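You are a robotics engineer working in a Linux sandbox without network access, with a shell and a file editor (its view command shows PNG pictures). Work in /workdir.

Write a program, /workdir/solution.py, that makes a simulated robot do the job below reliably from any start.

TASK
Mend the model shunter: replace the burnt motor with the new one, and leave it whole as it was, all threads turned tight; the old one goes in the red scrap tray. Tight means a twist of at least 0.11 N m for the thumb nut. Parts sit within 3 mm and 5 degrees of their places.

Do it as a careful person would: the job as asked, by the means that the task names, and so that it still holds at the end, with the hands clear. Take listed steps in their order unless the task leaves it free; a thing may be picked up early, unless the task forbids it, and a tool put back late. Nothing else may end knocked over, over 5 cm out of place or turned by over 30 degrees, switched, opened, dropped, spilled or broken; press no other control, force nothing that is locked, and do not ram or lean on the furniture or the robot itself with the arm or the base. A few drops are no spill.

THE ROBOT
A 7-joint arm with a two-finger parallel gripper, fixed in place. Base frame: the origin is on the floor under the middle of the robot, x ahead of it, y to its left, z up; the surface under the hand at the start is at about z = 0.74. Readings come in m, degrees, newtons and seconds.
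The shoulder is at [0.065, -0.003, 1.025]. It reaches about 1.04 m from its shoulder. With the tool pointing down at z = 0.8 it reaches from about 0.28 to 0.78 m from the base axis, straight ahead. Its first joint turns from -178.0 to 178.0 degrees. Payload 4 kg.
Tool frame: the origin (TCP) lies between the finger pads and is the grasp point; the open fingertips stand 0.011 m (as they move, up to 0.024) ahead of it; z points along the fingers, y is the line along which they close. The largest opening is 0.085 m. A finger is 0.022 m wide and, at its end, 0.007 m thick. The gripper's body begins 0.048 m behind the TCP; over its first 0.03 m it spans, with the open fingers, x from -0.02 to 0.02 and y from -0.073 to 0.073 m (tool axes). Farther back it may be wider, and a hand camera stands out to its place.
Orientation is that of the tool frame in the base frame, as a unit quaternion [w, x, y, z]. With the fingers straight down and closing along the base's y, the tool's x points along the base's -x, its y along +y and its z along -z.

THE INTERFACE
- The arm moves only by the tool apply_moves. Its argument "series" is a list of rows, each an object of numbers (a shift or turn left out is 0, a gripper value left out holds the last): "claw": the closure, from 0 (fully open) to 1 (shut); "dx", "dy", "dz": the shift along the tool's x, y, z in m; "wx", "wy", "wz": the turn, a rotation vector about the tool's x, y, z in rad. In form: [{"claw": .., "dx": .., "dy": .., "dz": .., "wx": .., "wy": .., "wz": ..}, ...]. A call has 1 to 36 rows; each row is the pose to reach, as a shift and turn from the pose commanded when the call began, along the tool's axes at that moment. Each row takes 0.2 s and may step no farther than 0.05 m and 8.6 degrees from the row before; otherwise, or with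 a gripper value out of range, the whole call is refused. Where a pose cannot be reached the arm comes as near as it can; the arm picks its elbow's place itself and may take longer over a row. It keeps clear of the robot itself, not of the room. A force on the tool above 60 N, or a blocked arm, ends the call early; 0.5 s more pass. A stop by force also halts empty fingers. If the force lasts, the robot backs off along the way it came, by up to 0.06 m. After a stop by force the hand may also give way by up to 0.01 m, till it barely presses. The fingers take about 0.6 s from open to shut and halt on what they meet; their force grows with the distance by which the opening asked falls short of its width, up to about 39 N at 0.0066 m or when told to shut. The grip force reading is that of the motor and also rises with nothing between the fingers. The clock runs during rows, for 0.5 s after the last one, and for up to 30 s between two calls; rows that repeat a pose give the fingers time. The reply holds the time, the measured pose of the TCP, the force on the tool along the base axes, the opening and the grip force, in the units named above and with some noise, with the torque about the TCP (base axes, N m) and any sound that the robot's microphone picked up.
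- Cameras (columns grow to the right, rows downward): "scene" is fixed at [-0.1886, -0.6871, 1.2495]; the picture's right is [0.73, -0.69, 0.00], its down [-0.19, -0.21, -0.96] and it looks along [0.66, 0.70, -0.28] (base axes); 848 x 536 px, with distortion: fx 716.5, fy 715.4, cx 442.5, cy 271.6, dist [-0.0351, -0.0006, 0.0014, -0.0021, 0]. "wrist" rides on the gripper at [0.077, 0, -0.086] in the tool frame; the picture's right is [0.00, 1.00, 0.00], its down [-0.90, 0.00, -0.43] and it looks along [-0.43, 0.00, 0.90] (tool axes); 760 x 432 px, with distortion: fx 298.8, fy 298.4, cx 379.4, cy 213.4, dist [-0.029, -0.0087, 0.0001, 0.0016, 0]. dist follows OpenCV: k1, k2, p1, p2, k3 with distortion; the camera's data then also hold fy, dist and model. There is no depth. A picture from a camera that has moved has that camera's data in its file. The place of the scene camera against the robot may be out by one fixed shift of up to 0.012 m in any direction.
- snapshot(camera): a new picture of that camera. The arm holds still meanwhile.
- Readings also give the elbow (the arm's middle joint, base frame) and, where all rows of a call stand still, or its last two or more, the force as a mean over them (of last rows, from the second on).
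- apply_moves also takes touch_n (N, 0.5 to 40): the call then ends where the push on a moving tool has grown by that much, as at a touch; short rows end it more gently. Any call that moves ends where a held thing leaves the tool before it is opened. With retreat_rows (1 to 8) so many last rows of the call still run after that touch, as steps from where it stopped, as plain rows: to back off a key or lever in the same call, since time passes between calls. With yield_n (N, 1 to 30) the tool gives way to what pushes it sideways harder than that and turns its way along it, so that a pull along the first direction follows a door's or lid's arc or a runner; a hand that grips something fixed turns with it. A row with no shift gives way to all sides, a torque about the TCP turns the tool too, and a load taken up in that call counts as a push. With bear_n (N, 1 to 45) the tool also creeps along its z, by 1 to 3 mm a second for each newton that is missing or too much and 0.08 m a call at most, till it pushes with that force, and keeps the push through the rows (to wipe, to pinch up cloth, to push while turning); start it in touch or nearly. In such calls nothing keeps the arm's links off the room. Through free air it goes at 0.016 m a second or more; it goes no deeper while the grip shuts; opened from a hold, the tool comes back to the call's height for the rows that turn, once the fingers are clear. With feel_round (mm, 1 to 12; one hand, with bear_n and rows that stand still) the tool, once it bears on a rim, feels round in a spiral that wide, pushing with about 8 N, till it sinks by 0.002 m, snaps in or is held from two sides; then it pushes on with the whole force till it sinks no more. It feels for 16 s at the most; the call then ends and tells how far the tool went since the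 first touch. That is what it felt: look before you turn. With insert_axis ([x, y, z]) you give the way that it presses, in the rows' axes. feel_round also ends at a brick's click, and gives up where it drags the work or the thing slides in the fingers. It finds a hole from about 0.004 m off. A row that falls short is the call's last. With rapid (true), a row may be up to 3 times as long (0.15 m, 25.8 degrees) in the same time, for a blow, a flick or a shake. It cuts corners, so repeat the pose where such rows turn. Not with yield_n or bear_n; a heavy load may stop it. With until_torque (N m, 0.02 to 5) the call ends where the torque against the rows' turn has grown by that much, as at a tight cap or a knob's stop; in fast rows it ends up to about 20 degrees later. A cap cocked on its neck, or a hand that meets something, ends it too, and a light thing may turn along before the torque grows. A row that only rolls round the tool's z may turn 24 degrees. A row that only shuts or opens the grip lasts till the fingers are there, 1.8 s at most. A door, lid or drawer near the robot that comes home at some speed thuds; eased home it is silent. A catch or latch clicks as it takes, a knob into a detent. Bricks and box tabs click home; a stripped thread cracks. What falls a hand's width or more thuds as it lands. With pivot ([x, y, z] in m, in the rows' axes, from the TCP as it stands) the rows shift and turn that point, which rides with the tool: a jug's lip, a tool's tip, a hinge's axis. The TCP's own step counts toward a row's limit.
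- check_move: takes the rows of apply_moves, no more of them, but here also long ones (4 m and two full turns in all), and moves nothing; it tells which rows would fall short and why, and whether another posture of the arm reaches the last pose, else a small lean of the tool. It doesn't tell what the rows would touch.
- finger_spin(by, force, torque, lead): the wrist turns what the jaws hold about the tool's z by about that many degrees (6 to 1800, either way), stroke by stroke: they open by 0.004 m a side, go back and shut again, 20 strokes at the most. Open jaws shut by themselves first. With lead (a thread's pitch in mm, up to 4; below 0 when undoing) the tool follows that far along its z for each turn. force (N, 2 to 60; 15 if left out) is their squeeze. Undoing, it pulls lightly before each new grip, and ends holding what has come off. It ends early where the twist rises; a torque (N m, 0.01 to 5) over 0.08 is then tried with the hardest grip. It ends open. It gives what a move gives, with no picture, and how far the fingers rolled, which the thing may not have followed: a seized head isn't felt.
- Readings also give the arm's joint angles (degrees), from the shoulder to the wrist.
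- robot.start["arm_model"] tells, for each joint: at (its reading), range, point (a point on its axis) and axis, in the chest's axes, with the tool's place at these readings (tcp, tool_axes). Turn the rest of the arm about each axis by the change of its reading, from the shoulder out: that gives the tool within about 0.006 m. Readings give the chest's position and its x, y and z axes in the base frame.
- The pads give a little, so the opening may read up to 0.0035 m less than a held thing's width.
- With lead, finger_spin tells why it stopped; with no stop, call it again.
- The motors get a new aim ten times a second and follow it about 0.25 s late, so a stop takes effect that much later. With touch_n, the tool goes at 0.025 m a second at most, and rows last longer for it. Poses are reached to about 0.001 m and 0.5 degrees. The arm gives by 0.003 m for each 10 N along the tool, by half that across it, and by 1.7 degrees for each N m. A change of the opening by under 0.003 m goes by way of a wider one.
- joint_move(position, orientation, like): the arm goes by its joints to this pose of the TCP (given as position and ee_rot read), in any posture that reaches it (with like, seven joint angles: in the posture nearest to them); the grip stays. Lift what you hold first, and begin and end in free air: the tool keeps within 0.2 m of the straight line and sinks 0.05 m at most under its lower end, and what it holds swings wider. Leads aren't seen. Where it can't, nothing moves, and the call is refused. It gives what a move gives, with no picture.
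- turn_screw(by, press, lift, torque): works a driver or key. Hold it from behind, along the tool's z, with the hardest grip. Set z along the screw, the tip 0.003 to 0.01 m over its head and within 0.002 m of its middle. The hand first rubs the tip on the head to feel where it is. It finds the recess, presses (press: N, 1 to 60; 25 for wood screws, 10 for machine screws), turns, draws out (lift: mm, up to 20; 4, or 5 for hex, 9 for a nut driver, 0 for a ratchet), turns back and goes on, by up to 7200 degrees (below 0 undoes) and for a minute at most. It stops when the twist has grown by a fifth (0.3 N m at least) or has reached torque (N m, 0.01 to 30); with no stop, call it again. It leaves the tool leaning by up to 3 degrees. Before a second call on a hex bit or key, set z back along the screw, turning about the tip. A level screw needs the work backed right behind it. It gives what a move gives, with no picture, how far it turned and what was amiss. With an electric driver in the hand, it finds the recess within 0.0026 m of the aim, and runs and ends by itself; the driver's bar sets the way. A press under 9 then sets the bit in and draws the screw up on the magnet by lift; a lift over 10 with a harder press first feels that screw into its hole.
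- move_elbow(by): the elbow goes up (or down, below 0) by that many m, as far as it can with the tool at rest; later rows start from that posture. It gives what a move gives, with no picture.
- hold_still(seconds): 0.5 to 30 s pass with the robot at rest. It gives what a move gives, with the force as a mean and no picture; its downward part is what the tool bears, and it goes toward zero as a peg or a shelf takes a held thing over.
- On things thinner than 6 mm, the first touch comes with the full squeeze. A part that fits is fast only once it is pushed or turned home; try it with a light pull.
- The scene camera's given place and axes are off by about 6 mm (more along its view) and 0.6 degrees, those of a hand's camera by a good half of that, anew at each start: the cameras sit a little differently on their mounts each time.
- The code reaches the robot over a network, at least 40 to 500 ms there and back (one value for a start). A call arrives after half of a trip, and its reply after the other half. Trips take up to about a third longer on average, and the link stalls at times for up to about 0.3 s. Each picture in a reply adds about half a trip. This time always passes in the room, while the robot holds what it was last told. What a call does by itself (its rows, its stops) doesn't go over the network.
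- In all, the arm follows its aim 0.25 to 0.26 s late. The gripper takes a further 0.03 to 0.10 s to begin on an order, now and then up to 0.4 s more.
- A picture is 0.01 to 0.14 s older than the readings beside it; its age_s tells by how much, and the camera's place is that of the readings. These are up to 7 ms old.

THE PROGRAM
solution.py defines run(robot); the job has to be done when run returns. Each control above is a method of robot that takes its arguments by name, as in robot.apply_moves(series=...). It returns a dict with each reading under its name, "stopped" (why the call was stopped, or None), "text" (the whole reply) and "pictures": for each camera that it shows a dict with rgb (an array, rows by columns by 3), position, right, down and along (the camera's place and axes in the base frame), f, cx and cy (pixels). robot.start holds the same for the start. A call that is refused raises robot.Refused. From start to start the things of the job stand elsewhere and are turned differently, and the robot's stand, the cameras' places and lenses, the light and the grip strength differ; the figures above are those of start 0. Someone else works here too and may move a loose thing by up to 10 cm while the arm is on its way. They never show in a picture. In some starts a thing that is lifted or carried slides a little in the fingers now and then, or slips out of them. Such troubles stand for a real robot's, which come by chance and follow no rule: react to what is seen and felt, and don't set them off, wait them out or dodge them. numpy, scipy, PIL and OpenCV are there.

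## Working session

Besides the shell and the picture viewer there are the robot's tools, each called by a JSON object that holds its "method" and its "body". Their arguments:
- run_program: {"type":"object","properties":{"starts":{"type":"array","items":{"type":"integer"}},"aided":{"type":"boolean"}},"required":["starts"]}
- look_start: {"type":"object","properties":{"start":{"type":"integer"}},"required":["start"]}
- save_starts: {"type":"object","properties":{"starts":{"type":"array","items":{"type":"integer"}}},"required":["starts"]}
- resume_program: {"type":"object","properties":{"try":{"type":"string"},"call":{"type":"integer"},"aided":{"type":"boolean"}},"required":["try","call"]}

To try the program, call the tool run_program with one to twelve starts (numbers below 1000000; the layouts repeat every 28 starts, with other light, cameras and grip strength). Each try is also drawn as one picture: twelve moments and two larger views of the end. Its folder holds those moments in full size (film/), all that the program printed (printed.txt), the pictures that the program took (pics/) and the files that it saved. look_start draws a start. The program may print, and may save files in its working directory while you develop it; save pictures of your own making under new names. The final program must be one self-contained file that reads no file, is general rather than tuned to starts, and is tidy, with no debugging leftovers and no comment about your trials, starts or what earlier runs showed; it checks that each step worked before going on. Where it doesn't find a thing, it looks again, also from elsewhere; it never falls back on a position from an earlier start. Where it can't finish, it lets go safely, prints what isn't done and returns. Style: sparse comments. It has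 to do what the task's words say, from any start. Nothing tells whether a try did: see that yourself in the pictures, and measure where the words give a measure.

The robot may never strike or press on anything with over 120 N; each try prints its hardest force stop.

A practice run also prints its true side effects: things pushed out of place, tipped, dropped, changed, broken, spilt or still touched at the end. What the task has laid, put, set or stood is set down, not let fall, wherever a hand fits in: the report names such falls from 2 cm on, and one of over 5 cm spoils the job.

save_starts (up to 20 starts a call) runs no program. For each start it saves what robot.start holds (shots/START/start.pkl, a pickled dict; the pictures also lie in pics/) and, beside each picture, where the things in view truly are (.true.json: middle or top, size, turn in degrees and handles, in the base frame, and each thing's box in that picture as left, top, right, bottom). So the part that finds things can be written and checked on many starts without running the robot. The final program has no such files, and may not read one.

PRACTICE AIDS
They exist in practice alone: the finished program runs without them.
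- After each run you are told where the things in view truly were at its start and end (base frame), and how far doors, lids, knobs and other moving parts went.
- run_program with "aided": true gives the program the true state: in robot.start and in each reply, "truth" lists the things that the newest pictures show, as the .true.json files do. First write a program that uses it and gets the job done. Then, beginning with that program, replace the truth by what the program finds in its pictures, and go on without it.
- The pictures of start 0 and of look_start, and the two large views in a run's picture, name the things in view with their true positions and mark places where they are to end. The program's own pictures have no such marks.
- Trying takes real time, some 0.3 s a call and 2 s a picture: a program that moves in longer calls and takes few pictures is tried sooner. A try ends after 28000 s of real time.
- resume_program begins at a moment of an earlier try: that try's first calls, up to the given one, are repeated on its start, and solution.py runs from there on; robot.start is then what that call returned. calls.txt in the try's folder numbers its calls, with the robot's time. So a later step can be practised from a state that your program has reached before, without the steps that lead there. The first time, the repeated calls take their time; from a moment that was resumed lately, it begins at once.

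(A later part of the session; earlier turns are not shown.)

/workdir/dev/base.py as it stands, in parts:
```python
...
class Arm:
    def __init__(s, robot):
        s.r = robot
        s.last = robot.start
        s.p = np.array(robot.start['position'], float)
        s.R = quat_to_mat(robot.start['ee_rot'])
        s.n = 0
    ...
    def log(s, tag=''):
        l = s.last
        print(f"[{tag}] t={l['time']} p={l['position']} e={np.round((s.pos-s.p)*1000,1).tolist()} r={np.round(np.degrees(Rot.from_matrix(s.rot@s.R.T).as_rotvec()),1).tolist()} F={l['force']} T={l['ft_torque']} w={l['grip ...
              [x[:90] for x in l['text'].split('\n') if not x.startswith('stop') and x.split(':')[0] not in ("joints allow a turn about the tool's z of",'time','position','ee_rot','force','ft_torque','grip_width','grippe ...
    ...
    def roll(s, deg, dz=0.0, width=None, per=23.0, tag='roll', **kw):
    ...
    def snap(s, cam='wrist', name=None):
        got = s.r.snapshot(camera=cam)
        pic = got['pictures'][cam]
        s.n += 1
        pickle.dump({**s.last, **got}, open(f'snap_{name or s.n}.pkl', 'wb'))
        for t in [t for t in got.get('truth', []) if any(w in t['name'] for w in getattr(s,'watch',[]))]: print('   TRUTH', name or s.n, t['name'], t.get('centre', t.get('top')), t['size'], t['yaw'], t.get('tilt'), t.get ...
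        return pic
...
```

View /workdir/v/a.png

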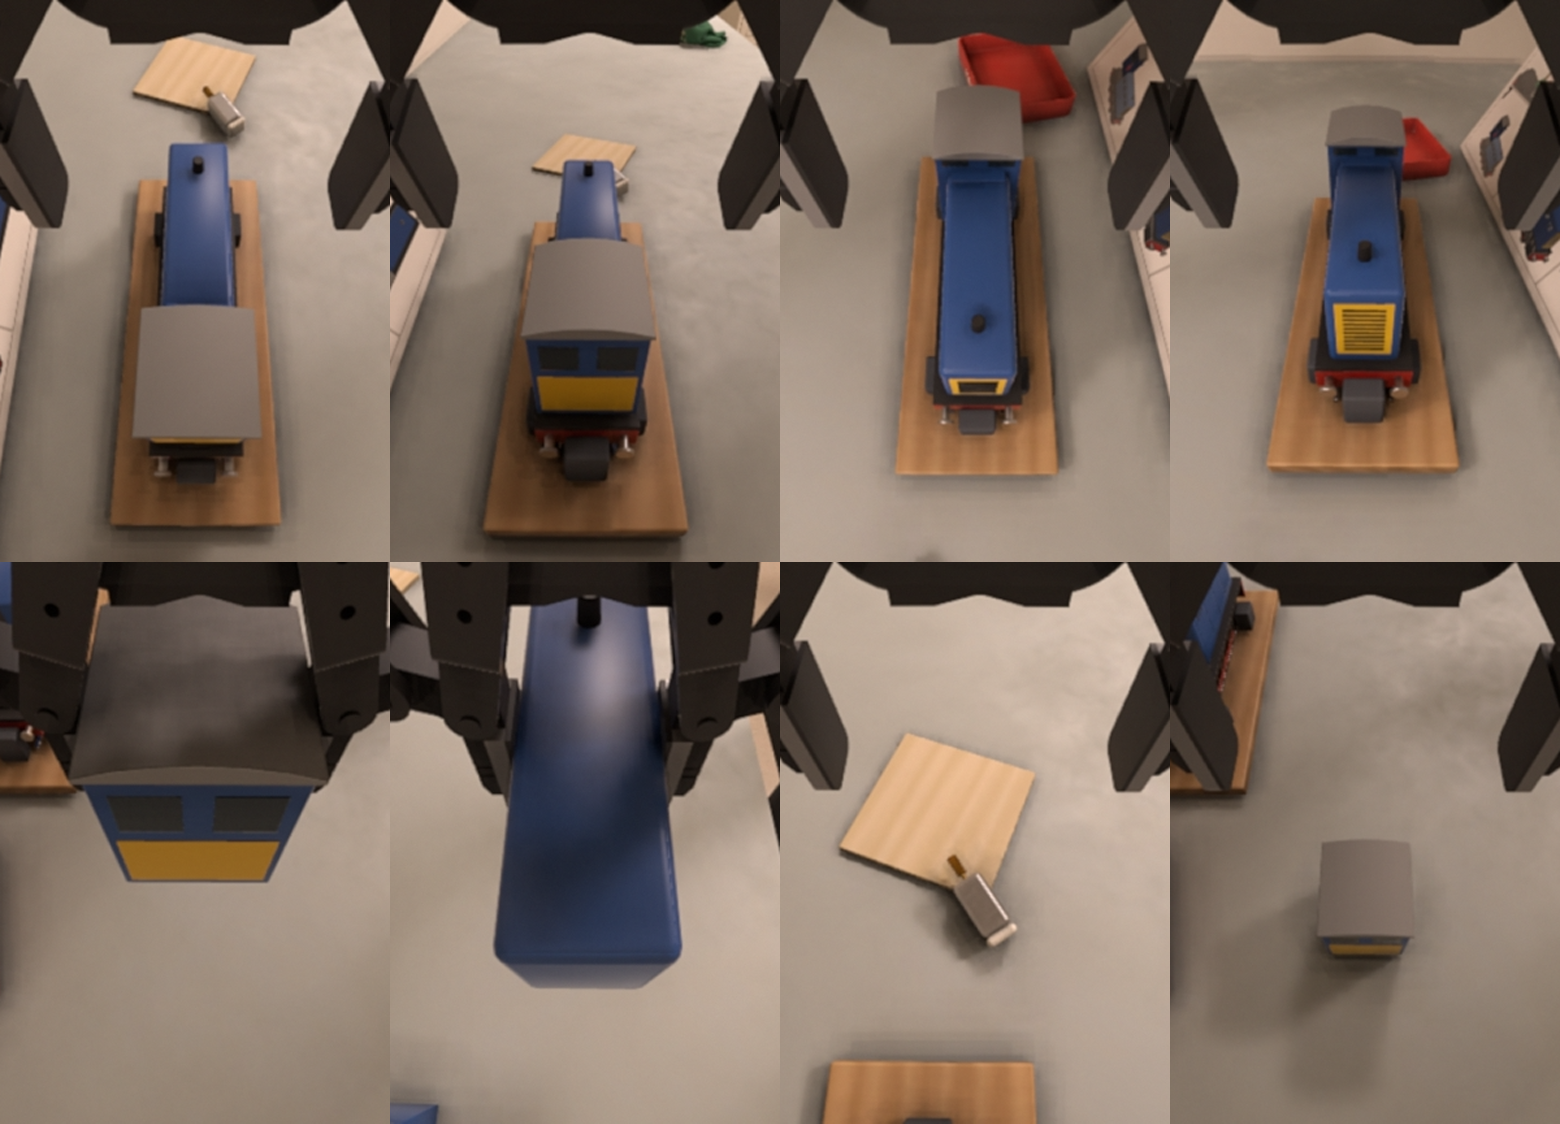

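```bash
cd /workdir/dev; cat > p0_head.py <<'EOF'
"""Swaps the burnt motor of the model shunter for the new one."""
import itertools
import math

import cv2
import numpy as np
from scipy.spatial import ConvexHull
from scipy.spatial.transform import Rotation

MM = 0.001
EOF
cat > p1_geom.py <<'EOF'


# ---------------------------------------------------------------- poses

def vec(*xs):
    return np.array(xs, float)


def unit(v):
    return v / (np.linalg.norm(v, axis=-1, keepdims=True) + 1e-12)


def pose(p=(0, 0, 0), R=None):
    T = np.eye(4)
    T[:3, 3] = p
    if R is not None:
        T[:3, :3] = R
    return T


def inverse(T):
    return pose(-T[:3, :3].T @ T[:3, 3], T[:3, :3].T)


def apply(T, points):
    return np.asarray(points) @ T[:3, :3].T + T[:3, 3]


def turn(axis, degrees):
    return Rotation.from_euler(axis, degrees, degrees=True).as_matrix()


def rotvec(R):
    return Rotation.from_matrix(R).as_rotvec(degrees=True)


def from_rotvec(degrees):
    return Rotation.from_rotvec(degrees, degrees=True).as_matrix()


def nudged(T, step, about=None):
    """T shifted by step[:3] (mm) and turned by step[3:] (degrees) about a point."""
    about = T[:3, 3] if about is None else about
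    R = from_rotvec(step[3:])
    return pose(about + R @ (T[:3, 3] - about) + MM * np.asarray(step[:3]), R @ T[:3, :3])


def wrap(degrees, period=360.0):
    return (degrees + period / 2) % period - period / 2


# ---------------------------------------------------------------- shapes (built in mm)

def box(x, y, z, round_by=0.0):
    spans = [(-s, s) if np.isscalar(s) else s for s in (x, y, z)]
    if not round_by:
        return np.array(list(itertools.product(*spans)), float)
    ways = unit(np.array([w for w in itertools.product((0, 1), repeat=3) if any(w)], float))
    points = []
    for ends in itertools.product((0, 1), repeat=3):
        sign = 2.0 * np.array(ends) - 1
        corner = vec(*[s[e] for s, e in zip(spans, ends)])
        points.append(corner + sign * round_by * (ways - 1))
    return np.vstack(points)


def ring(x, y, z, radius, sides=16):
    a = np.arange(sides) * 2 * math.pi / sides
    return np.column_stack([x + radius * np.cos(a), y + radius * np.sin(a), np.full(sides, z)])


def post(x, y, *levels, sides=16):
    """An upright round body, given as (z, radius) levels."""
    return np.vstack([ring(x, y, z, radius, sides) for z, radius in levels])


def panel(axis, at, a, b):
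    """The outline of a rectangle on the plane where this axis has this value."""
    a, b = [(-s, s) if np.isscalar(s) else s for s in (a, b)]
    return np.insert(np.array([[a[0], b[0]], [a[1], b[0]], [a[1], b[1]], [a[0], b[1]]], float), axis, at, axis=1)


def facets(points):
    hull = ConvexHull(points)
    return hull.simplices, hull.neighbors


class Shape:
    """Convex solids and outlines drawn on them, with points sampled along all edges."""

    def __init__(self, solids, marks=(), blind=(), spacing=2.0):
        edges, planes = [], []
        for k, points in enumerate([*solids, *blind]):
            tris, beside = facets(points)
            a, b, c = (points[tris[:, i]] for i in range(3))
            normal = unit(np.cross(b - a, c - a))
            normal *= np.sign(((a - points.mean(0)) * normal).sum(1))[:, None]
            planes.append(np.unique(np.column_stack([normal, (normal * a).sum(1) * MM]).round(6), axis=0))
            for i, j in itertools.product(range(len(tris) if k < len(solids) else 0), range(3)):
                bend = normal[i] @ normal[beside[i, j]]
                if beside[i, j] > i and bend < 0.9995:
                    edges.append((points[tris[i, j - 1]], points[tris[i, j - 2]], normal[i], normal[beside[i, j]], bend < 0.55))
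        for outline, normal in marks:
            edges += [(a, b, vec(*normal), vec(*normal), True) for a, b in zip(outline, np.roll(outline, 1, axis=0))]
        samples = []
        for a, b, n1, n2, sharp in edges:
            length = np.linalg.norm(b - a)
            count = max(1, int(length / spacing + 0.537))
            samples += [[*(a + (b - a) * (i + 0.5) / count) * MM, *(b - a) / count * MM, *n1, *n2, sharp] for i in range(count)]
        samples = np.array(samples).reshape(-1, 13)
        self.points, self.steps, self.n1, self.n2 = (samples[:, i:i + 3] for i in (0, 3, 6, 9))
        self.sharp = samples[:, 12] > 0
        self.planes = np.vstack(planes)
        self.first = np.cumsum([0] + [len(p) for p in planes[:-1]])
        corners = np.vstack([*solids, *blind]) * MM
        self.corners = corners[ConvexHull(corners).vertices]
        self.middle = (corners.min(0) + corners.max(0)) / 2

    def hides(self, T, points, eye):
        """Which of the points this shape, standing at T, hides from the eye."""
        back = inverse(T)
        start, eye = apply(back, points), apply(back, eye)
        way = unit(eye - start)
        room = self.planes[:, 3] - 0.1 * MM - start @ self.planes[:, :3].T
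        rate = way @ self.planes[:, :3].T
        reach = room / np.where(np.abs(rate) < 1e-9, 1e-9, rate)
        enter = np.maximum.reduceat(np.where(rate <= -1e-9, reach, 0.5 * MM), self.first, axis=1)
        leave = np.minimum.reduceat(np.where(rate > -1e-9, reach, 1.0), self.first, axis=1)
        return (np.maximum(enter, 0.5 * MM) < leave).any(1)

    def outline(self, T, eye):
        """The edge samples that stand out as seen from the eye."""
        to_eye = unit(apply(inverse(T), eye) - self.points)
        f1, f2 = (to_eye * self.n1).sum(1), (to_eye * self.n2).sum(1)
        ids = np.flatnonzero(((f1 > 0) != (f2 > 0)) | (self.sharp & (f1 > 0.12) & (f2 > 0.12)))
        return ids[~self.hides(T, apply(T, self.points[ids]), eye)]
EOF
cat > p3_view.py <<'EOF'


# ---------------------------------------------------------------- seeing

class View:
    """A picture with its camera's stated pose and what the hand hides of it."""

    def __init__(self, picture, tool=None, width=None):
        self.rgb = picture['rgb'].astype(np.float32)
        axes = np.column_stack([picture[k] for k in ('right', 'down', 'along')])
        self.stated = pose(picture['position'], Rotation.from_matrix(axes).as_matrix())
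        self.camera = self.stated
        self.focal = vec(picture['f'], picture.get('fy', picture['f']))
        self.centre = vec(picture['cx'], picture['cy'])
        self.dist = np.array(picture.get('dist', np.zeros(5)), float)
        self.size = vec(*self.rgb.shape[1::-1])
        self.tool = tool
        self.blinds = [] if tool is None else [(hand_shape(width), tool)]

    @property
    def eye(self):
        return self.camera[:3, 3]

    def project(self, points, camera=None):
        local = apply(inverse(self.camera if camera is None else camera), points)
        x, y = np.clip(local[:, :2] / np.maximum(local[:, 2:], 1e-3), -1.6, 1.6).T
        k1, k2, p1, p2, k3 = self.dist
        r2 = x * x + y * y
        gain = 1 + r2 * (k1 + r2 * (k2 + r2 * k3))
        return np.column_stack([x * gain + 2 * p1 * x * y + p2 * (r2 + 2 * x * x),
                                y * gain + p1 * (r2 + 2 * y * y) + 2 * p2 * x * y]) * self.focal + self.centre

    def onto(self, pixels, z):
        """Where the rays of these pixels meet the level z."""
        flat = (np.reshape(pixels, (-1, 1, 2)) - self.centre) / self.focal
        flat = cv2.undistortPoints(flat, np.eye(3), self.dist).reshape(-1, 2)
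        rays = np.column_stack([flat, np.ones(len(flat))]) @ self.camera[:3, :3].T
        return self.eye + rays * ((z - self.eye[2]) / np.minimum(rays[:, 2], -1e-3))[:, None]

    def colours(self, pixels):
        grid = pixels.astype(np.float32).reshape(len(pixels), -1, 2)
        return cv2.remap(self.rgb, grid, None, cv2.INTER_CUBIC, borderMode=cv2.BORDER_REPLICATE).reshape(*pixels.shape[:-1], 3)

    def sees(self, points, blinds=()):
        pixels = self.project(points)
        clear = ((pixels > 3) & (pixels < self.size - 4)).all(1)
        for shape, T in [*self.blinds, *blinds]:
            clear[clear] = ~shape.hides(T, points[clear], self.eye)
        return clear

    def outline(self, shape, T, blinds=()):
        """Visible edge samples: their numbers, pixels, normals and lengths in the picture."""
        ids = shape.outline(T, self.eye)
        ids = ids[self.sees(apply(T, shape.points[ids]), blinds)]
        pixels = self.project(apply(T, shape.points[ids]))
        along = self.project(apply(T, shape.points[ids] + shape.steps[ids])) - pixels
        return ids, pixels, unit(along)[:, ::-1] * [1, -1], np.linalg.norm(along, axis=1)

    def edges_near(self, pixels, normals, reach):
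        """The offset along each normal to the likeliest edge, and its strength from 0 to 1."""
        if not len(pixels):
            return np.zeros(0), np.zeros(0)
        offsets = np.arange(-reach - 1.5, reach + 1.6, 0.5)
        line = pixels[:, None] + offsets[:, None] * normals[:, None]
        side = (normals[:, ::-1] * [1, -1])[:, None]
        strip = (self.colours(line - side) + self.colours(line) + self.colours(line + side)) / 3
        slope = np.linalg.norm(strip[:, 4:] - strip[:, :-4], axis=2)
        level = strip[:, 2:-2].mean(2)
        a, b, c = slope[:, :-2], slope[:, 1:-1], slope[:, 2:]
        offsets = offsets[3:-3]
        strength = b * b / (b * b + (7 + 0.12 * level[:, 1:-1]) ** 2) * ((b >= a) & (b > c))
        best = (strength * b ** 0.3 * np.exp(-(offsets / reach) ** 2)).argmax(1)
        pick = np.arange(len(best)), best
        shift = 0.25 * (c - a)[pick] / np.maximum((2 * b - a - c)[pick], 1e-3)
        return offsets[best] + np.clip(shift, -0.25, 0.25), strength[pick]

    def support(self, shape, T, blinds=()):
        """The share of the shape's visible outline that lies on edges, and that outline's length."""
        _, pixels, normals, lengths = self.outline(shape, T, blinds)
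        offset, strength = self.edges_near(pixels, normals, 2)
        return (lengths * strength * np.exp(-(offset / 1.5) ** 2)).sum() / (lengths.sum() + 1e-6), lengths.sum()


def solve(layout, slack, reaches):
    """The numbers x that lay outlines on the pictures' edges; slack is their expected spread.

    layout(x) lists (view, camera pose, shape, shape pose, other shapes in the way).
    """
    slack = np.asarray(slack, float)
    x = np.zeros(len(slack))
    free = np.flatnonzero(slack > 0)
    for reach in reaches:
        moved = [layout(x + 1e-3 * np.eye(len(x))[k]) for k in free]
        rows = []
        for i, (view, camera, shape, T, blinds) in enumerate(layout(x)):
            view.camera = camera
            ids, pixels, normals, lengths = view.outline(shape, T, blinds)
            offset, strength = view.edges_near(pixels, normals, reach)
            slopes = [((view.project(apply(m[i][3], m[i][2].points[ids]), m[i][1]) - pixels) * normals).sum(1) / 1e-3 for m in moved]
            rows.append(np.column_stack([offset, strength * np.minimum(lengths / 6, 1), *slopes]))
        rows = np.vstack(rows)
        offset, weight, J = rows[:, 0], rows[:, 1], rows[:, 2:]
        step = np.zeros(len(free))
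        for scale in np.geomspace(reach, max(0.6, reach / 4), 6):
            w = weight / (1 + ((offset - J @ step) / scale) ** 2) ** 2
            step = np.linalg.solve(J.T @ (J * w[:, None]) + np.diag(slack[free] ** -2.0),
                                   J.T @ (w * offset) - x[free] * slack[free] ** -2.0)
        x[free] += step
    return x
EOF
cat > p2_models.py <<'EOF'


def tip_ahead(width):
    """How far the fingertips stand ahead of the TCP at this opening."""
    return math.sqrt(0.0575 ** 2 - (width / 2 - 0.0055) ** 2) - 0.033


def hand_shape(width, cache={}):
    half = round(width / MM) / 2
    if half not in cache:
        tip = tip_ahead(width) / MM
        parts = [box(39, 45, (-110, -58))]
        for side in (-1, 1):
            parts += [box(13, (half - 0.3, half + 15), (tip - 40, tip + 2)) * [1, side, 1],
                      box(21, (half - 0.3, half + 38), (-70, tip - 37)) * [1, side, 1],
                      np.vstack([box(21, (half - 3, half + 20), (tip - 50, tip - 45)), box(21, (4, 30), (-85, -80))]) * [1, side, 1]]
        cache[half] = Shape([], blind=parts)
    return cache[half]
EOF
cat > off.py <<'EOF'
import pickle, glob, os, sys, time
D='/workdir/dev/'
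for f in ('p0_head.py','p1_geom.py','p2_models.py','p3_view.py'): exec(open(D+f).read())
np.set_printoptions(precision=2, suppress=True, linewidth=170)
def load(run, name):
    d=pickle.load(open(f'/workdir/runs/{run}/snap_{name}.pkl','rb'))
    q=d['ee_rot']; tool=pose(d['position'], Rotation.from_quat(q[1:]+q[:1]).as_matrix())
    v=View(d['pictures']['wrist'], tool, d['grip_width']); v.truth={t['name']:t for t in d.get('truth',[])}; v.name=name; v.width=d['grip_width']
    return v
def draw(v, items, sc=3, crop=None, pad=12):
    im=cv2.resize(v.rgb[:,:,::-1].clip(0,255).astype(np.uint8),None,fx=sc,fy=sc,interpolation=cv2.INTER_CUBIC)
    allp=[]
    for k,(s,T) in enumerate(items):
        ids,px,n,L=v.outline(s,T,[o for j,o in enumerate(items) if j!=k]); allp.append(px)
        for p in px: cv2.circle(im,tuple(int(round(c*16)) for c in (p+0.5)*sc-0.5),12,[(0,255,0),(255,0,255),(0,255,255),(255,255,0)][k%4],-1,cv2.LINE_AA,4)
    if crop is None:
        p=np.vstack(allp); crop=[*np.maximum(p.min(0)-pad,0).astype(int),*(p.max(0)+pad).astype(int)]
    return im[int(crop[1]*sc):int(crop[3]*sc),int(crop[0]*sc):int(crop[2]*sc)][::-1,::-1]
def sheet(ims,name='a',width=1600):
    rows=[];cur=[];w=0
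    for im in ims:
        if cur and w+im.shape[1]>width: rows.append(cur);cur=[];w=0
        cur.append(im);w+=im.shape[1]
    rows.append(cur)
    H=sum(max(i.shape[0] for i in r) for r in rows); W=max(sum(i.shape[1] for i in r) for r in rows)
    out=np.zeros((H,W,3),np.uint8);y=0
    for r in rows:
        x=0
        for i in r: out[y:y+i.shape[0],x:x+i.shape[1]]=i;x+=i.shape[1]
        y+=max(i.shape[0] for i in r)
    cv2.imwrite(f'/workdir/v/{name}.png',out)
def ortho(v,T,axis,at,a,b,sc=6,gamma=0.7):
    """plane axis=at in frame T; horizontal range a, vertical range b (mm); a,b are (axis index, lo, hi)"""
    A=np.arange(a[1],a[2],1/sc);B=np.arange(b[2],b[1],-1/sc)
    P=np.zeros((len(B),len(A),3));P[...,axis]=at;P[...,a[0]]=A[None];P[...,b[0]]=B[:,None]
    px=v.project(apply(T,P.reshape(-1,3)*MM)).reshape(len(B),len(A),2)
    im=(255*(v.colours(px).clip(0,255)/255)**gamma)[:,:,::-1].astype(np.uint8).copy()
    for t in range(int(np.ceil(a[1]/10))*10,int(a[2]),10):
        x=int((t-a[1])*sc); im[::6,x]=(255,255,0); cv2.putText(im,str(t),(x+1,10),0,0.35,(0,255,255))
    for t in range(int(np.ceil(b[1]/10))*10,int(b[2]),10):
        y=min(int((b[2]-t)*sc),im.shape[0]-1); im[y,::6]=(255,255,0); cv2.putText(im,str(t),(0,y-1),0,0.35,(0,255,255))
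    return im
EOF
cat > f1.py <<'EOF'
exec(open('off.py').read())
run='011_start0'
vs=[load(run,f'c{i}') for i in range(7)]
S=pose([0.655,0.13,0.74])
def shp(p):
    return Shape([box(55,140,(0,12+p[0]),1.5)],blind=[box(40,112,(10,46)),box(30,103,(40,54)),box(22,(-96,30),(50,118)),box(30,(25,98),(50,128))],spacing=5)
def layout(x):
    M=nudged(np.eye(4),x[:6]); T=nudged(S,x[6:12]); s=shp(x[12:])
    return [(v,v.stated@M,s,T,[]) for v in vs]
t=time.time()
x=solve(layout,[4,4,4,.5,.5,.5,2,2,0,0,0,1,3],[12,8,6,4,3,2,2]); print(x,time.time()-t)
L=layout(x); print([v.support(s,T) for v,c,s,T,b in L])
M=nudged(np.eye(4),x[:6]); T=L[0][3]
def V(n):
    v=load(run,n); v.camera=v.stated@M; return v
sheet([ortho(V('c1'),T,0,-28,(1,-125,125),(2,0,135),6),ortho(V('c3'),T,1,94,(0,-40,40),(2,20,135),6),ortho(V('c6'),T,1,-94,(0,-40,40),(2,20,135),6),ortho(V('c5'),T,2,106,(0,-35,35),(1,-100,15),6)])
sheet([ortho(V('bare3'),T,0,0,(1,-125,125),(2,30,110),6),ortho(V('bare2'),T,2,52,(1,-125,125),(0,-45,45),6),ortho(V('bare1'),T,2,57,(1,-110,30),(0,-32,32),6)],'b')
EOF
python3 f1.py
```

```text
[ 1.93 -3.29 -7.54 -1.03 -0.05 -0.19 -0.68 -0.02  0.    0.    0.   -0.38  2.38] 1.9083967208862305
[(np.float64(0.7001223192034914), np.float64(426.2828963399429)), (np.float64(0.297912457966951), np.float64(546.2523354595768)), (np.float64(0.5547128152680972), np.float64(673.9097371456251)), (np.float64(0.5910193662236409), np.float64(454.5566191537995)), (np.float64(0.5863560411704494), np.float64(408.1249047502907)), (np.float64(0.5378884740935609), np.float64(610.4918151396099)), (np.float64(0.5850228322556694), np.float64(568.5960072061449))]
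```

View /workdir/v/a.png

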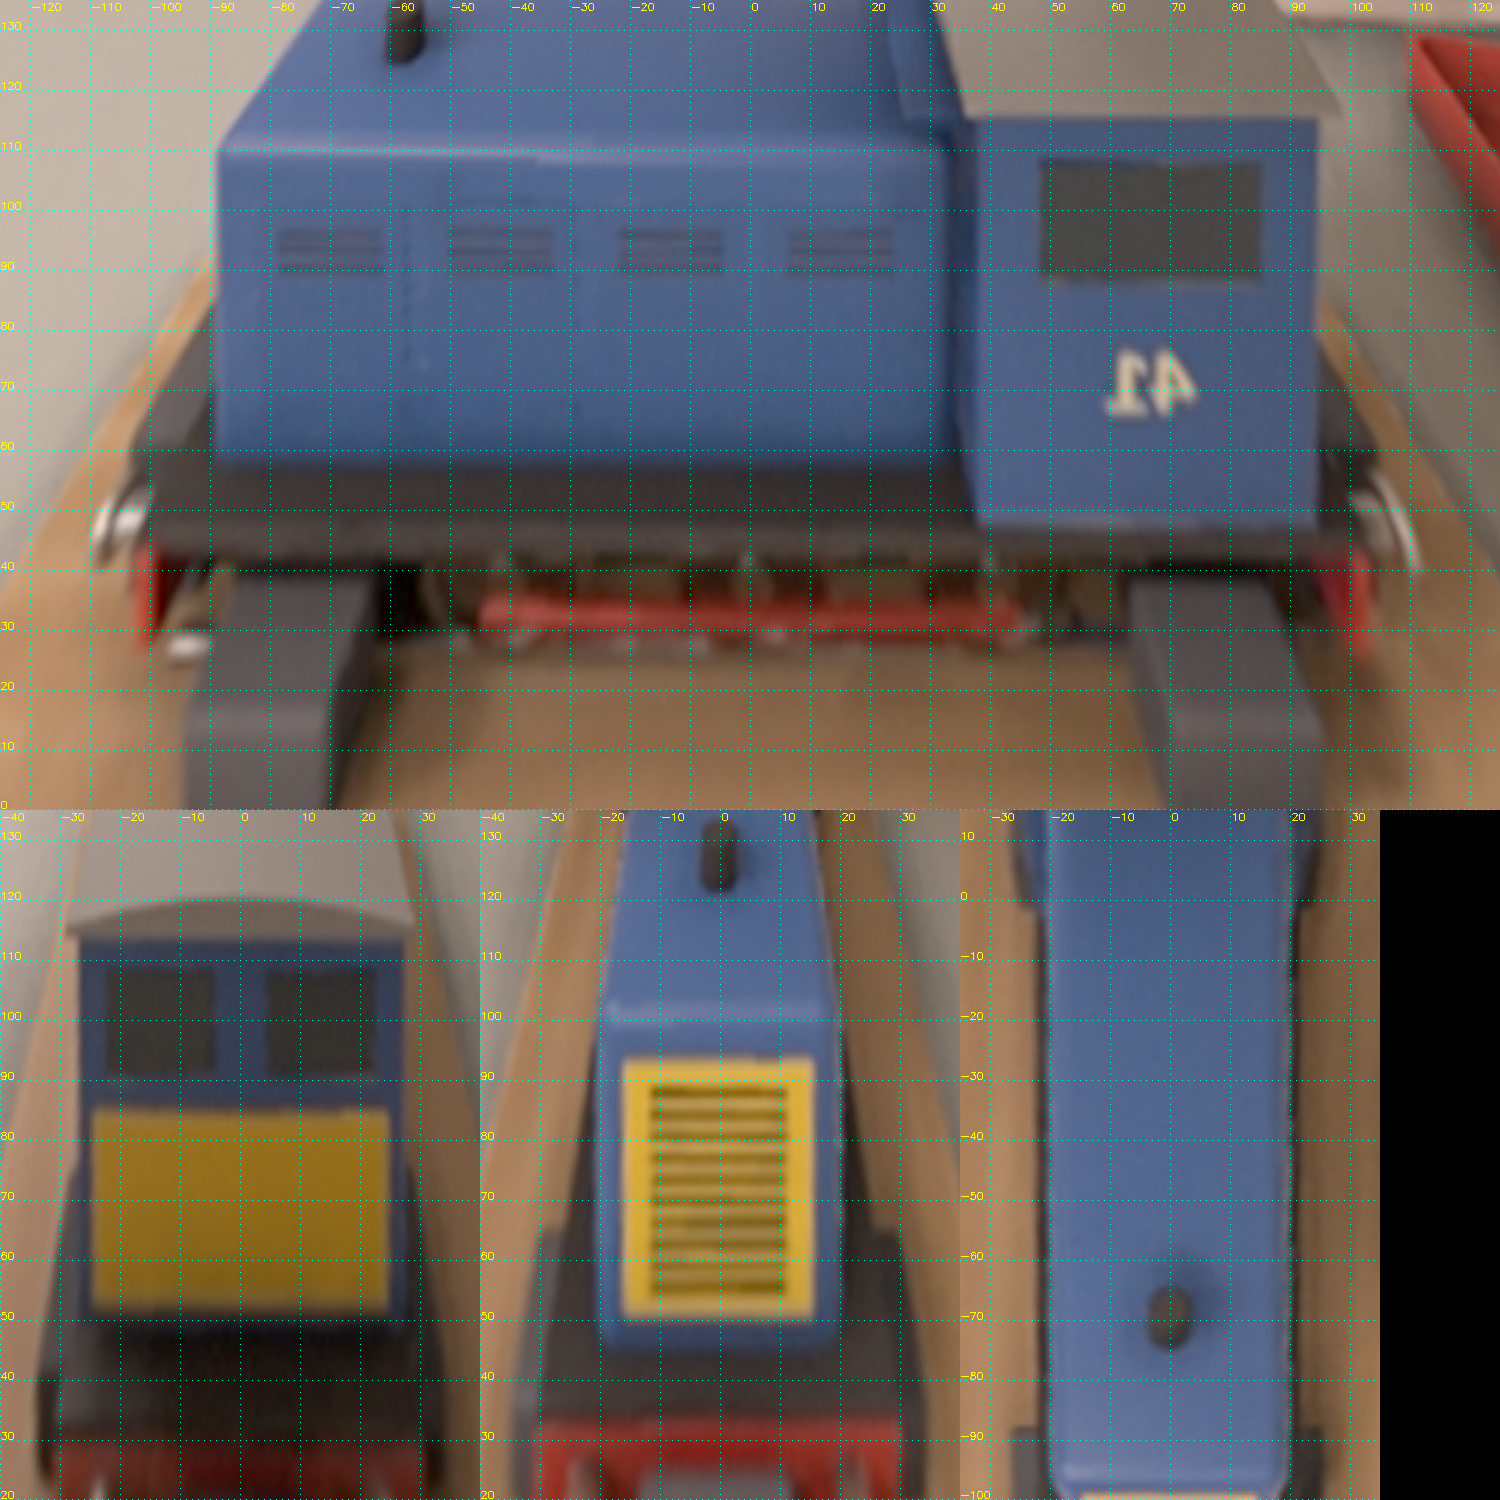

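View /workdir/v/b.png

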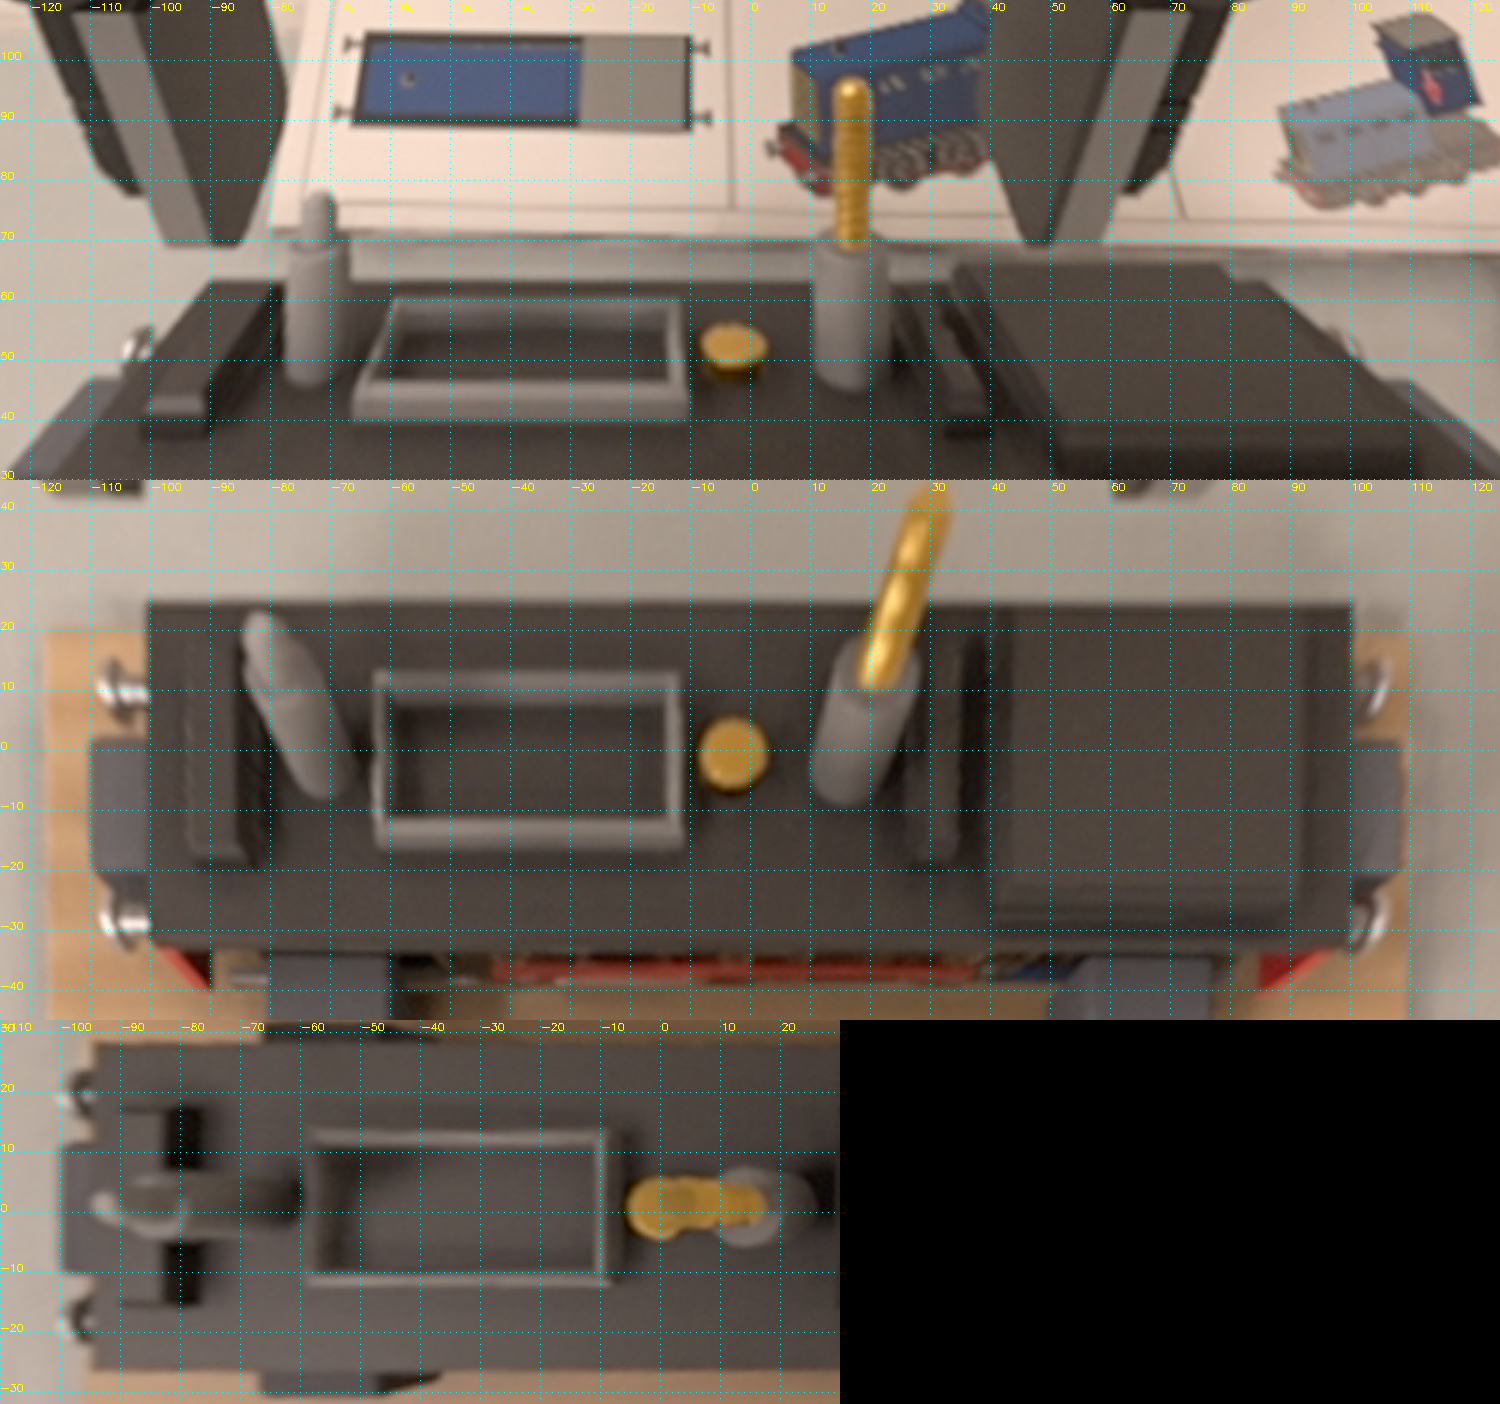

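```bash
cd /workdir/dev; cat > dims.py <<'EOF'
exec(open('off.py').read())
import json
_f=facets; _cache=[]
def facets(points):
    for p,r in reversed(_cache):
        if p.shape==points.shape and np.abs(p-points).max()<0.01: return r
    r=_f(points); _cache.append((points.copy(),r)); del _cache[:-300]; return r
P0=dict(ch=12,cr=1.5,cx=55,cy=140, sb0=28.5,sb1=42,sby0=63,sby1=85,sbz=36, ebx=11,eby1=118,ebz=44,
 dx=28,dy=100,dz0=48,dz=52, px=13.5,py0=-62,py1=-11,pz=57,pw=2.2, gy=-3,gr=5.5,gz=55, pr=5.5,sy=16,sr=3,st=98,ny=-72,nr=2.7,nt=80,ph=72,
 kx=27,ky0=37,ky1=94,kz=120,rx=28,ry0=35,ry1=95,rt=126.5, yx=24.5,yz0=55,yz1=88, wx0=4,wx1=22,wz0=94,wz1=112, sw0=48,sw1=84,swz0=93,swz1=112,
 bx=20,by0=-94,by1=36,bz=106,br=3,chy=-69,chr=3.5,cht=115.5,gx=16,gz0=57,gz1=99,
 nutr=13,nuth=3.3,nutz=100,wex=14,wey=30,wez=88,weh=3.5,wehy=-16,
 bdx=15,bdy0=-78.5,bdy1=28.5,bdz=77,bh=3.5,cpx=11,cpy0=-60,cpy1=-36,cpz=84,pgr=2.7,pgz=84,
 mx=10,my0=-54,my1=-14,mr=3,kx2=9.5,ky2=-58,kr2=2,wr=3.7,wy0=-10,wy1=4)
P=dict(P0)
if os.path.exists('dims.json'): P.update(json.load(open('dims.json')))
class N(dict): __getattr__=dict.__getitem__
def mirror(pts,sx,sy): return pts*[sx,sy,1]
def build(name,p):
    p=N(p)
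    if name=='cradle':
        return Shape([box(p.cx,p.cy,(0,p.ch),p.cr)],blind=[mirror(box((p.sb0-4,p.sb1+2),(p.sby0-1,p.sby1+1),(p.ch,p.sbz+2)),a,b) for a in(-1,1) for b in(-1,1)]+[mirror(box(p.ebx+1,(100,p.eby1+1),(p.ch,p.ebz+1)),1,b) for b in(-1,1)],spacing=5)
    if name=='chassis':
        return Shape([box(p.dx,p.dy,(p.dz0,p.dz)), box(p.px,(p.py0,p.py1),(p.dz,p.pz)), post(0,p.gy,(p.dz,p.gr),(p.gz,p.gr)),
            post(0,p.sy,(p.dz,p.pr),(p.ph,p.pr)),post(0,p.ny,(p.dz,p.pr),(p.ph,p.pr)),
            post(0,p.sy,(p.ph,p.sr),(p.st-2,p.sr),(p.st,p.sr-1)),post(0,p.ny,(p.ph,p.nr),(p.nt-3,p.nr),(p.nt,p.nr-1.2))],
            marks=[(panel(2,p.pz,p.px-p.pw,(p.py0+p.pw,p.py1-p.pw)),(0,0,1))],
            blind=[box(26,(38,93),(52,58)),box(25,110.5,(20,47.5))],spacing=3)
    if name=='cab':
        a=np.linspace(-1,1,9); roof=np.array([[p.rx*t,y,p.kz+(p.rt-p.kz)*(1-t*t)] for t in a for y in(p.ry0,p.ry1)])
        return Shape([box(p.kx,(p.ky0,p.ky1),(52,p.kz)),roof],
            marks=[(panel(1,p.ky1,p.yx,(p.yz0,p.yz1)),(0,1,0))]+[(panel(1,p.ky1,(s*p.wx0,s*p.wx1),(p.wz0,p.wz1)),(0,1,0)) for s in(-1,1)]+[(panel(0,s*p.kx,(p.sw0,p.sw1),(p.swz0,p.swz1)),(s,0,0)) for s in(-1,1)],
            blind=[box(21,(26.5,37),(105,112))],spacing=3)
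    if name=='bonnet':
        return Shape([box(p.bx,(p.by0,p.by1),(52,p.bz),p.br),post(0,p.chy,(p.bz,p.chr),(p.cht,p.chr))],marks=[(panel(1,p.by0,p.gx,(p.gz0,p.gz1)),(0,-1,0))],spacing=3)
    if name=='nut': return Shape([post(0,16,(88,p.nutr),(p.nutz,p.nutr),sides=24)],marks=[(ring(0,16,p.nutz,p.nuth),(0,0,1))])
    if name=='weight': return Shape([box(p.wex,p.wey,(77,p.wez))],marks=[(ring(0,y,p.wez,p.weh),(0,0,1)) for y in(16,p.wehy)])
    if name=='board': return Shape([box(p.bdx,(p.bdy0,p.bdy1),(72,p.bdz)),box(p.cpx,(p.cpy0,p.cpy1),(p.bdz,p.cpz)),post(0,p.wehy,(p.bdz,p.pgr),(p.pgz-2,p.pgr),(p.pgz,p.pgr-1))],marks=[(ring(0,y,p.bdz,p.bh),(0,0,1)) for y in(p.sy,p.ny)])
    if name=='motor': return Shape([box(p.mx,(p.my0,p.my1),(62-p.mx,62+p.mx),p.mr),box(p.kx2,(p.ky2,p.my0),(62-p.kx2,62+p.kx2),min(p.kr2,1.9)),post(0,62,(p.wy0,p.wr),(p.wy1,p.wr))[:,[0,2,1]]])
_b={}
def shape(name,p):
    key=(name,tuple(p.values()))
    if key not in _b:
        if len(_b)>2000: _b.clear()
        _b[key]=build(name,p)
    return _b[key]
RUNS={'011_start0':(0.655,0.13),'011_start3':(0.705,0.08)}
def save(): json.dump({k:round(float(v),2) for k,v in P.items()},open('dims.json','w'))
EOF
cat > f2.py <<'EOF'
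exec(open('dims.py').read())
groups=[]
for run,c in RUNS.items():
    groups+=[(run,[load(run,f'c{i}') for i in range(7)],['cradle','chassis','cab','bonnet']),(run,[load(run,f'bare{i}') for i in range(6)],['cradle','chassis'])]
keys='ch cr cx cy dx dy dz0 px py0 py1 pz pw gy gr gz pr sy sr st ny nr nt kx ky0 ky1 kz rx ry0 ry1 rt yx yz0 yz1 wx0 wx1 wz0 wz1 sw0 sw1 swz0 swz1 bx by0 by1 bz br chy chr cht gx gz0 gz1'.split()
runs=list(RUNS)
st=pickle.load(open('st.pkl','rb')) if os.path.exists('st.pkl') else dict(M=[np.eye(4)]*2,T=[[pose([*RUNS[g[0]],0.74])]*2 for g in groups])
def unpack(x):
    M=[nudged(st['M'][i],x[6*i:6*i+6]) for i in range(2)]
    T=[[nudged(st['T'][g][k],[*x[12+6*g+3*k:12+6*g+3*k+2],0,0,0,x[12+6*g+3*k+2]]) for k in range(2)] for g in range(4)]
    p=dict(P); p.update({k:P[k]+d for k,d in zip(keys,x[36:])})
    return M,T,p
def layout(x):
    M,T,p=unpack(x); out=[]
    for g,(run,vs,names) in enumerate(groups):
        it=[(shape(n,p),T[g][0 if n=='cradle' else 1]) for n in names]
        for v in vs:
            for k,(s,t) in enumerate(it): out.append((v,v.stated@M[runs.index(run)],s,t,it[:k]+it[k+1:]))
    return out
for ds,reach in ((0,[12,8,6]),(1,[6,4,3,2,2])) if not os.path.exists('st.pkl') else ((1,[3,2,2]),):
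    x=solve(layout,[4,4,4,.5,.5,.5]*2+[1,1,.5]*8+[ds*(0.1 if k in('cx','cy') else 2) for k in keys],reach)
    M,T,p=unpack(x); st=dict(M=M,T=T); P.update(p)
pickle.dump(st,open('st.pkl','wb')); save()
for m in M: print(m[:3,3]/MM,rotvec(m[:3,:3]))
for g in T: print([(t[:2,3]/MM,round(rotvec(t[:3,:3])[2],2)) for t in g])
print({k:round(float(P[k]),1) for k in keys})
L=layout(np.zeros(len(x)))
ims=[]
for g,ids in ((0,[1,3,6]),(1,[1,3])):
    for i in ids:
        v=groups[g][1][i]; ims.append(draw(v,[(shape(n,P),T[g][0 if n=='cradle' else 1]) for n in groups[g][2]],2.2))
sheet(ims)
EOF
rm -f st.pkl dims.json; time python3 f2.py
```

```text
[ 0.21  2.78 -4.42] [-0.07  0.24 -0.39]
[ 0.46  1.32 -3.25] [-0.44  0.07 -0.18]
[(array([653.9 , 129.74]), np.float64(0.02)), (array([654.14, 129.58]), np.float64(0.07))]
[(array([653.9 , 129.36]), np.float64(-0.02)), (array([654.19, 129.07]), np.float64(-0.05))]
[(array([705.28,  78.81]), np.float64(-0.01)), (array([705.3 ,  78.83]), np.float64(0.05))]
[(array([705.17,  78.55]), np.float64(-0.09)), (array([705.19,  78.29]), np.float64(-0.01))]
{'ch': 15.0, 'cr': 3.1, 'cx': 55.0, 'cy': 140.1, 'dx': 27.8, 'dy': 99.9, 'dz0': 47.7, 'px': 12.9, 'py0': -61.1, 'py1': -11.7, 'pz': 56.5, 'pw': 2.0, 'gy': -3.2, 'gr': 5.2, 'gz': 55.8, 'pr': 5.7, 'sy': 16.1, 'sr': 3.0, 'st': 98.6, 'ny': -70.1, 'nr': 2.8, 'nt': 80.9, 'kx': 27.4, 'ky0': 36.7, 'ky1': 91.8, 'kz': 120.1, 'rx': 28.0, 'ry0': 34.4, 'ry1': 94.7, 'rt': 126.9, 'yx': 24.5, 'yz0': 55.0, 'yz1': 87.2, 'wx0': 4.1, 'wx1': 22.2, 'wz0': 87.4, 'wz1': 111.2, 'sw0': 46.7, 'sw1': 82.6, 'swz0': 92.6, 'swz1': 112.6, 'bx': 20.1, 'by0': -93.7, 'by1': 33.2, 'bz': 104.2, 'br': 0.9, 'chy': -68.2, 'chr': 3.4, 'cht': 115.5, 'gx': 15.3, 'gz0': 56.2, 'gz1': 98.6}
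real	0m51.836s
user	0m52.302s
sys	0m0.659s
```

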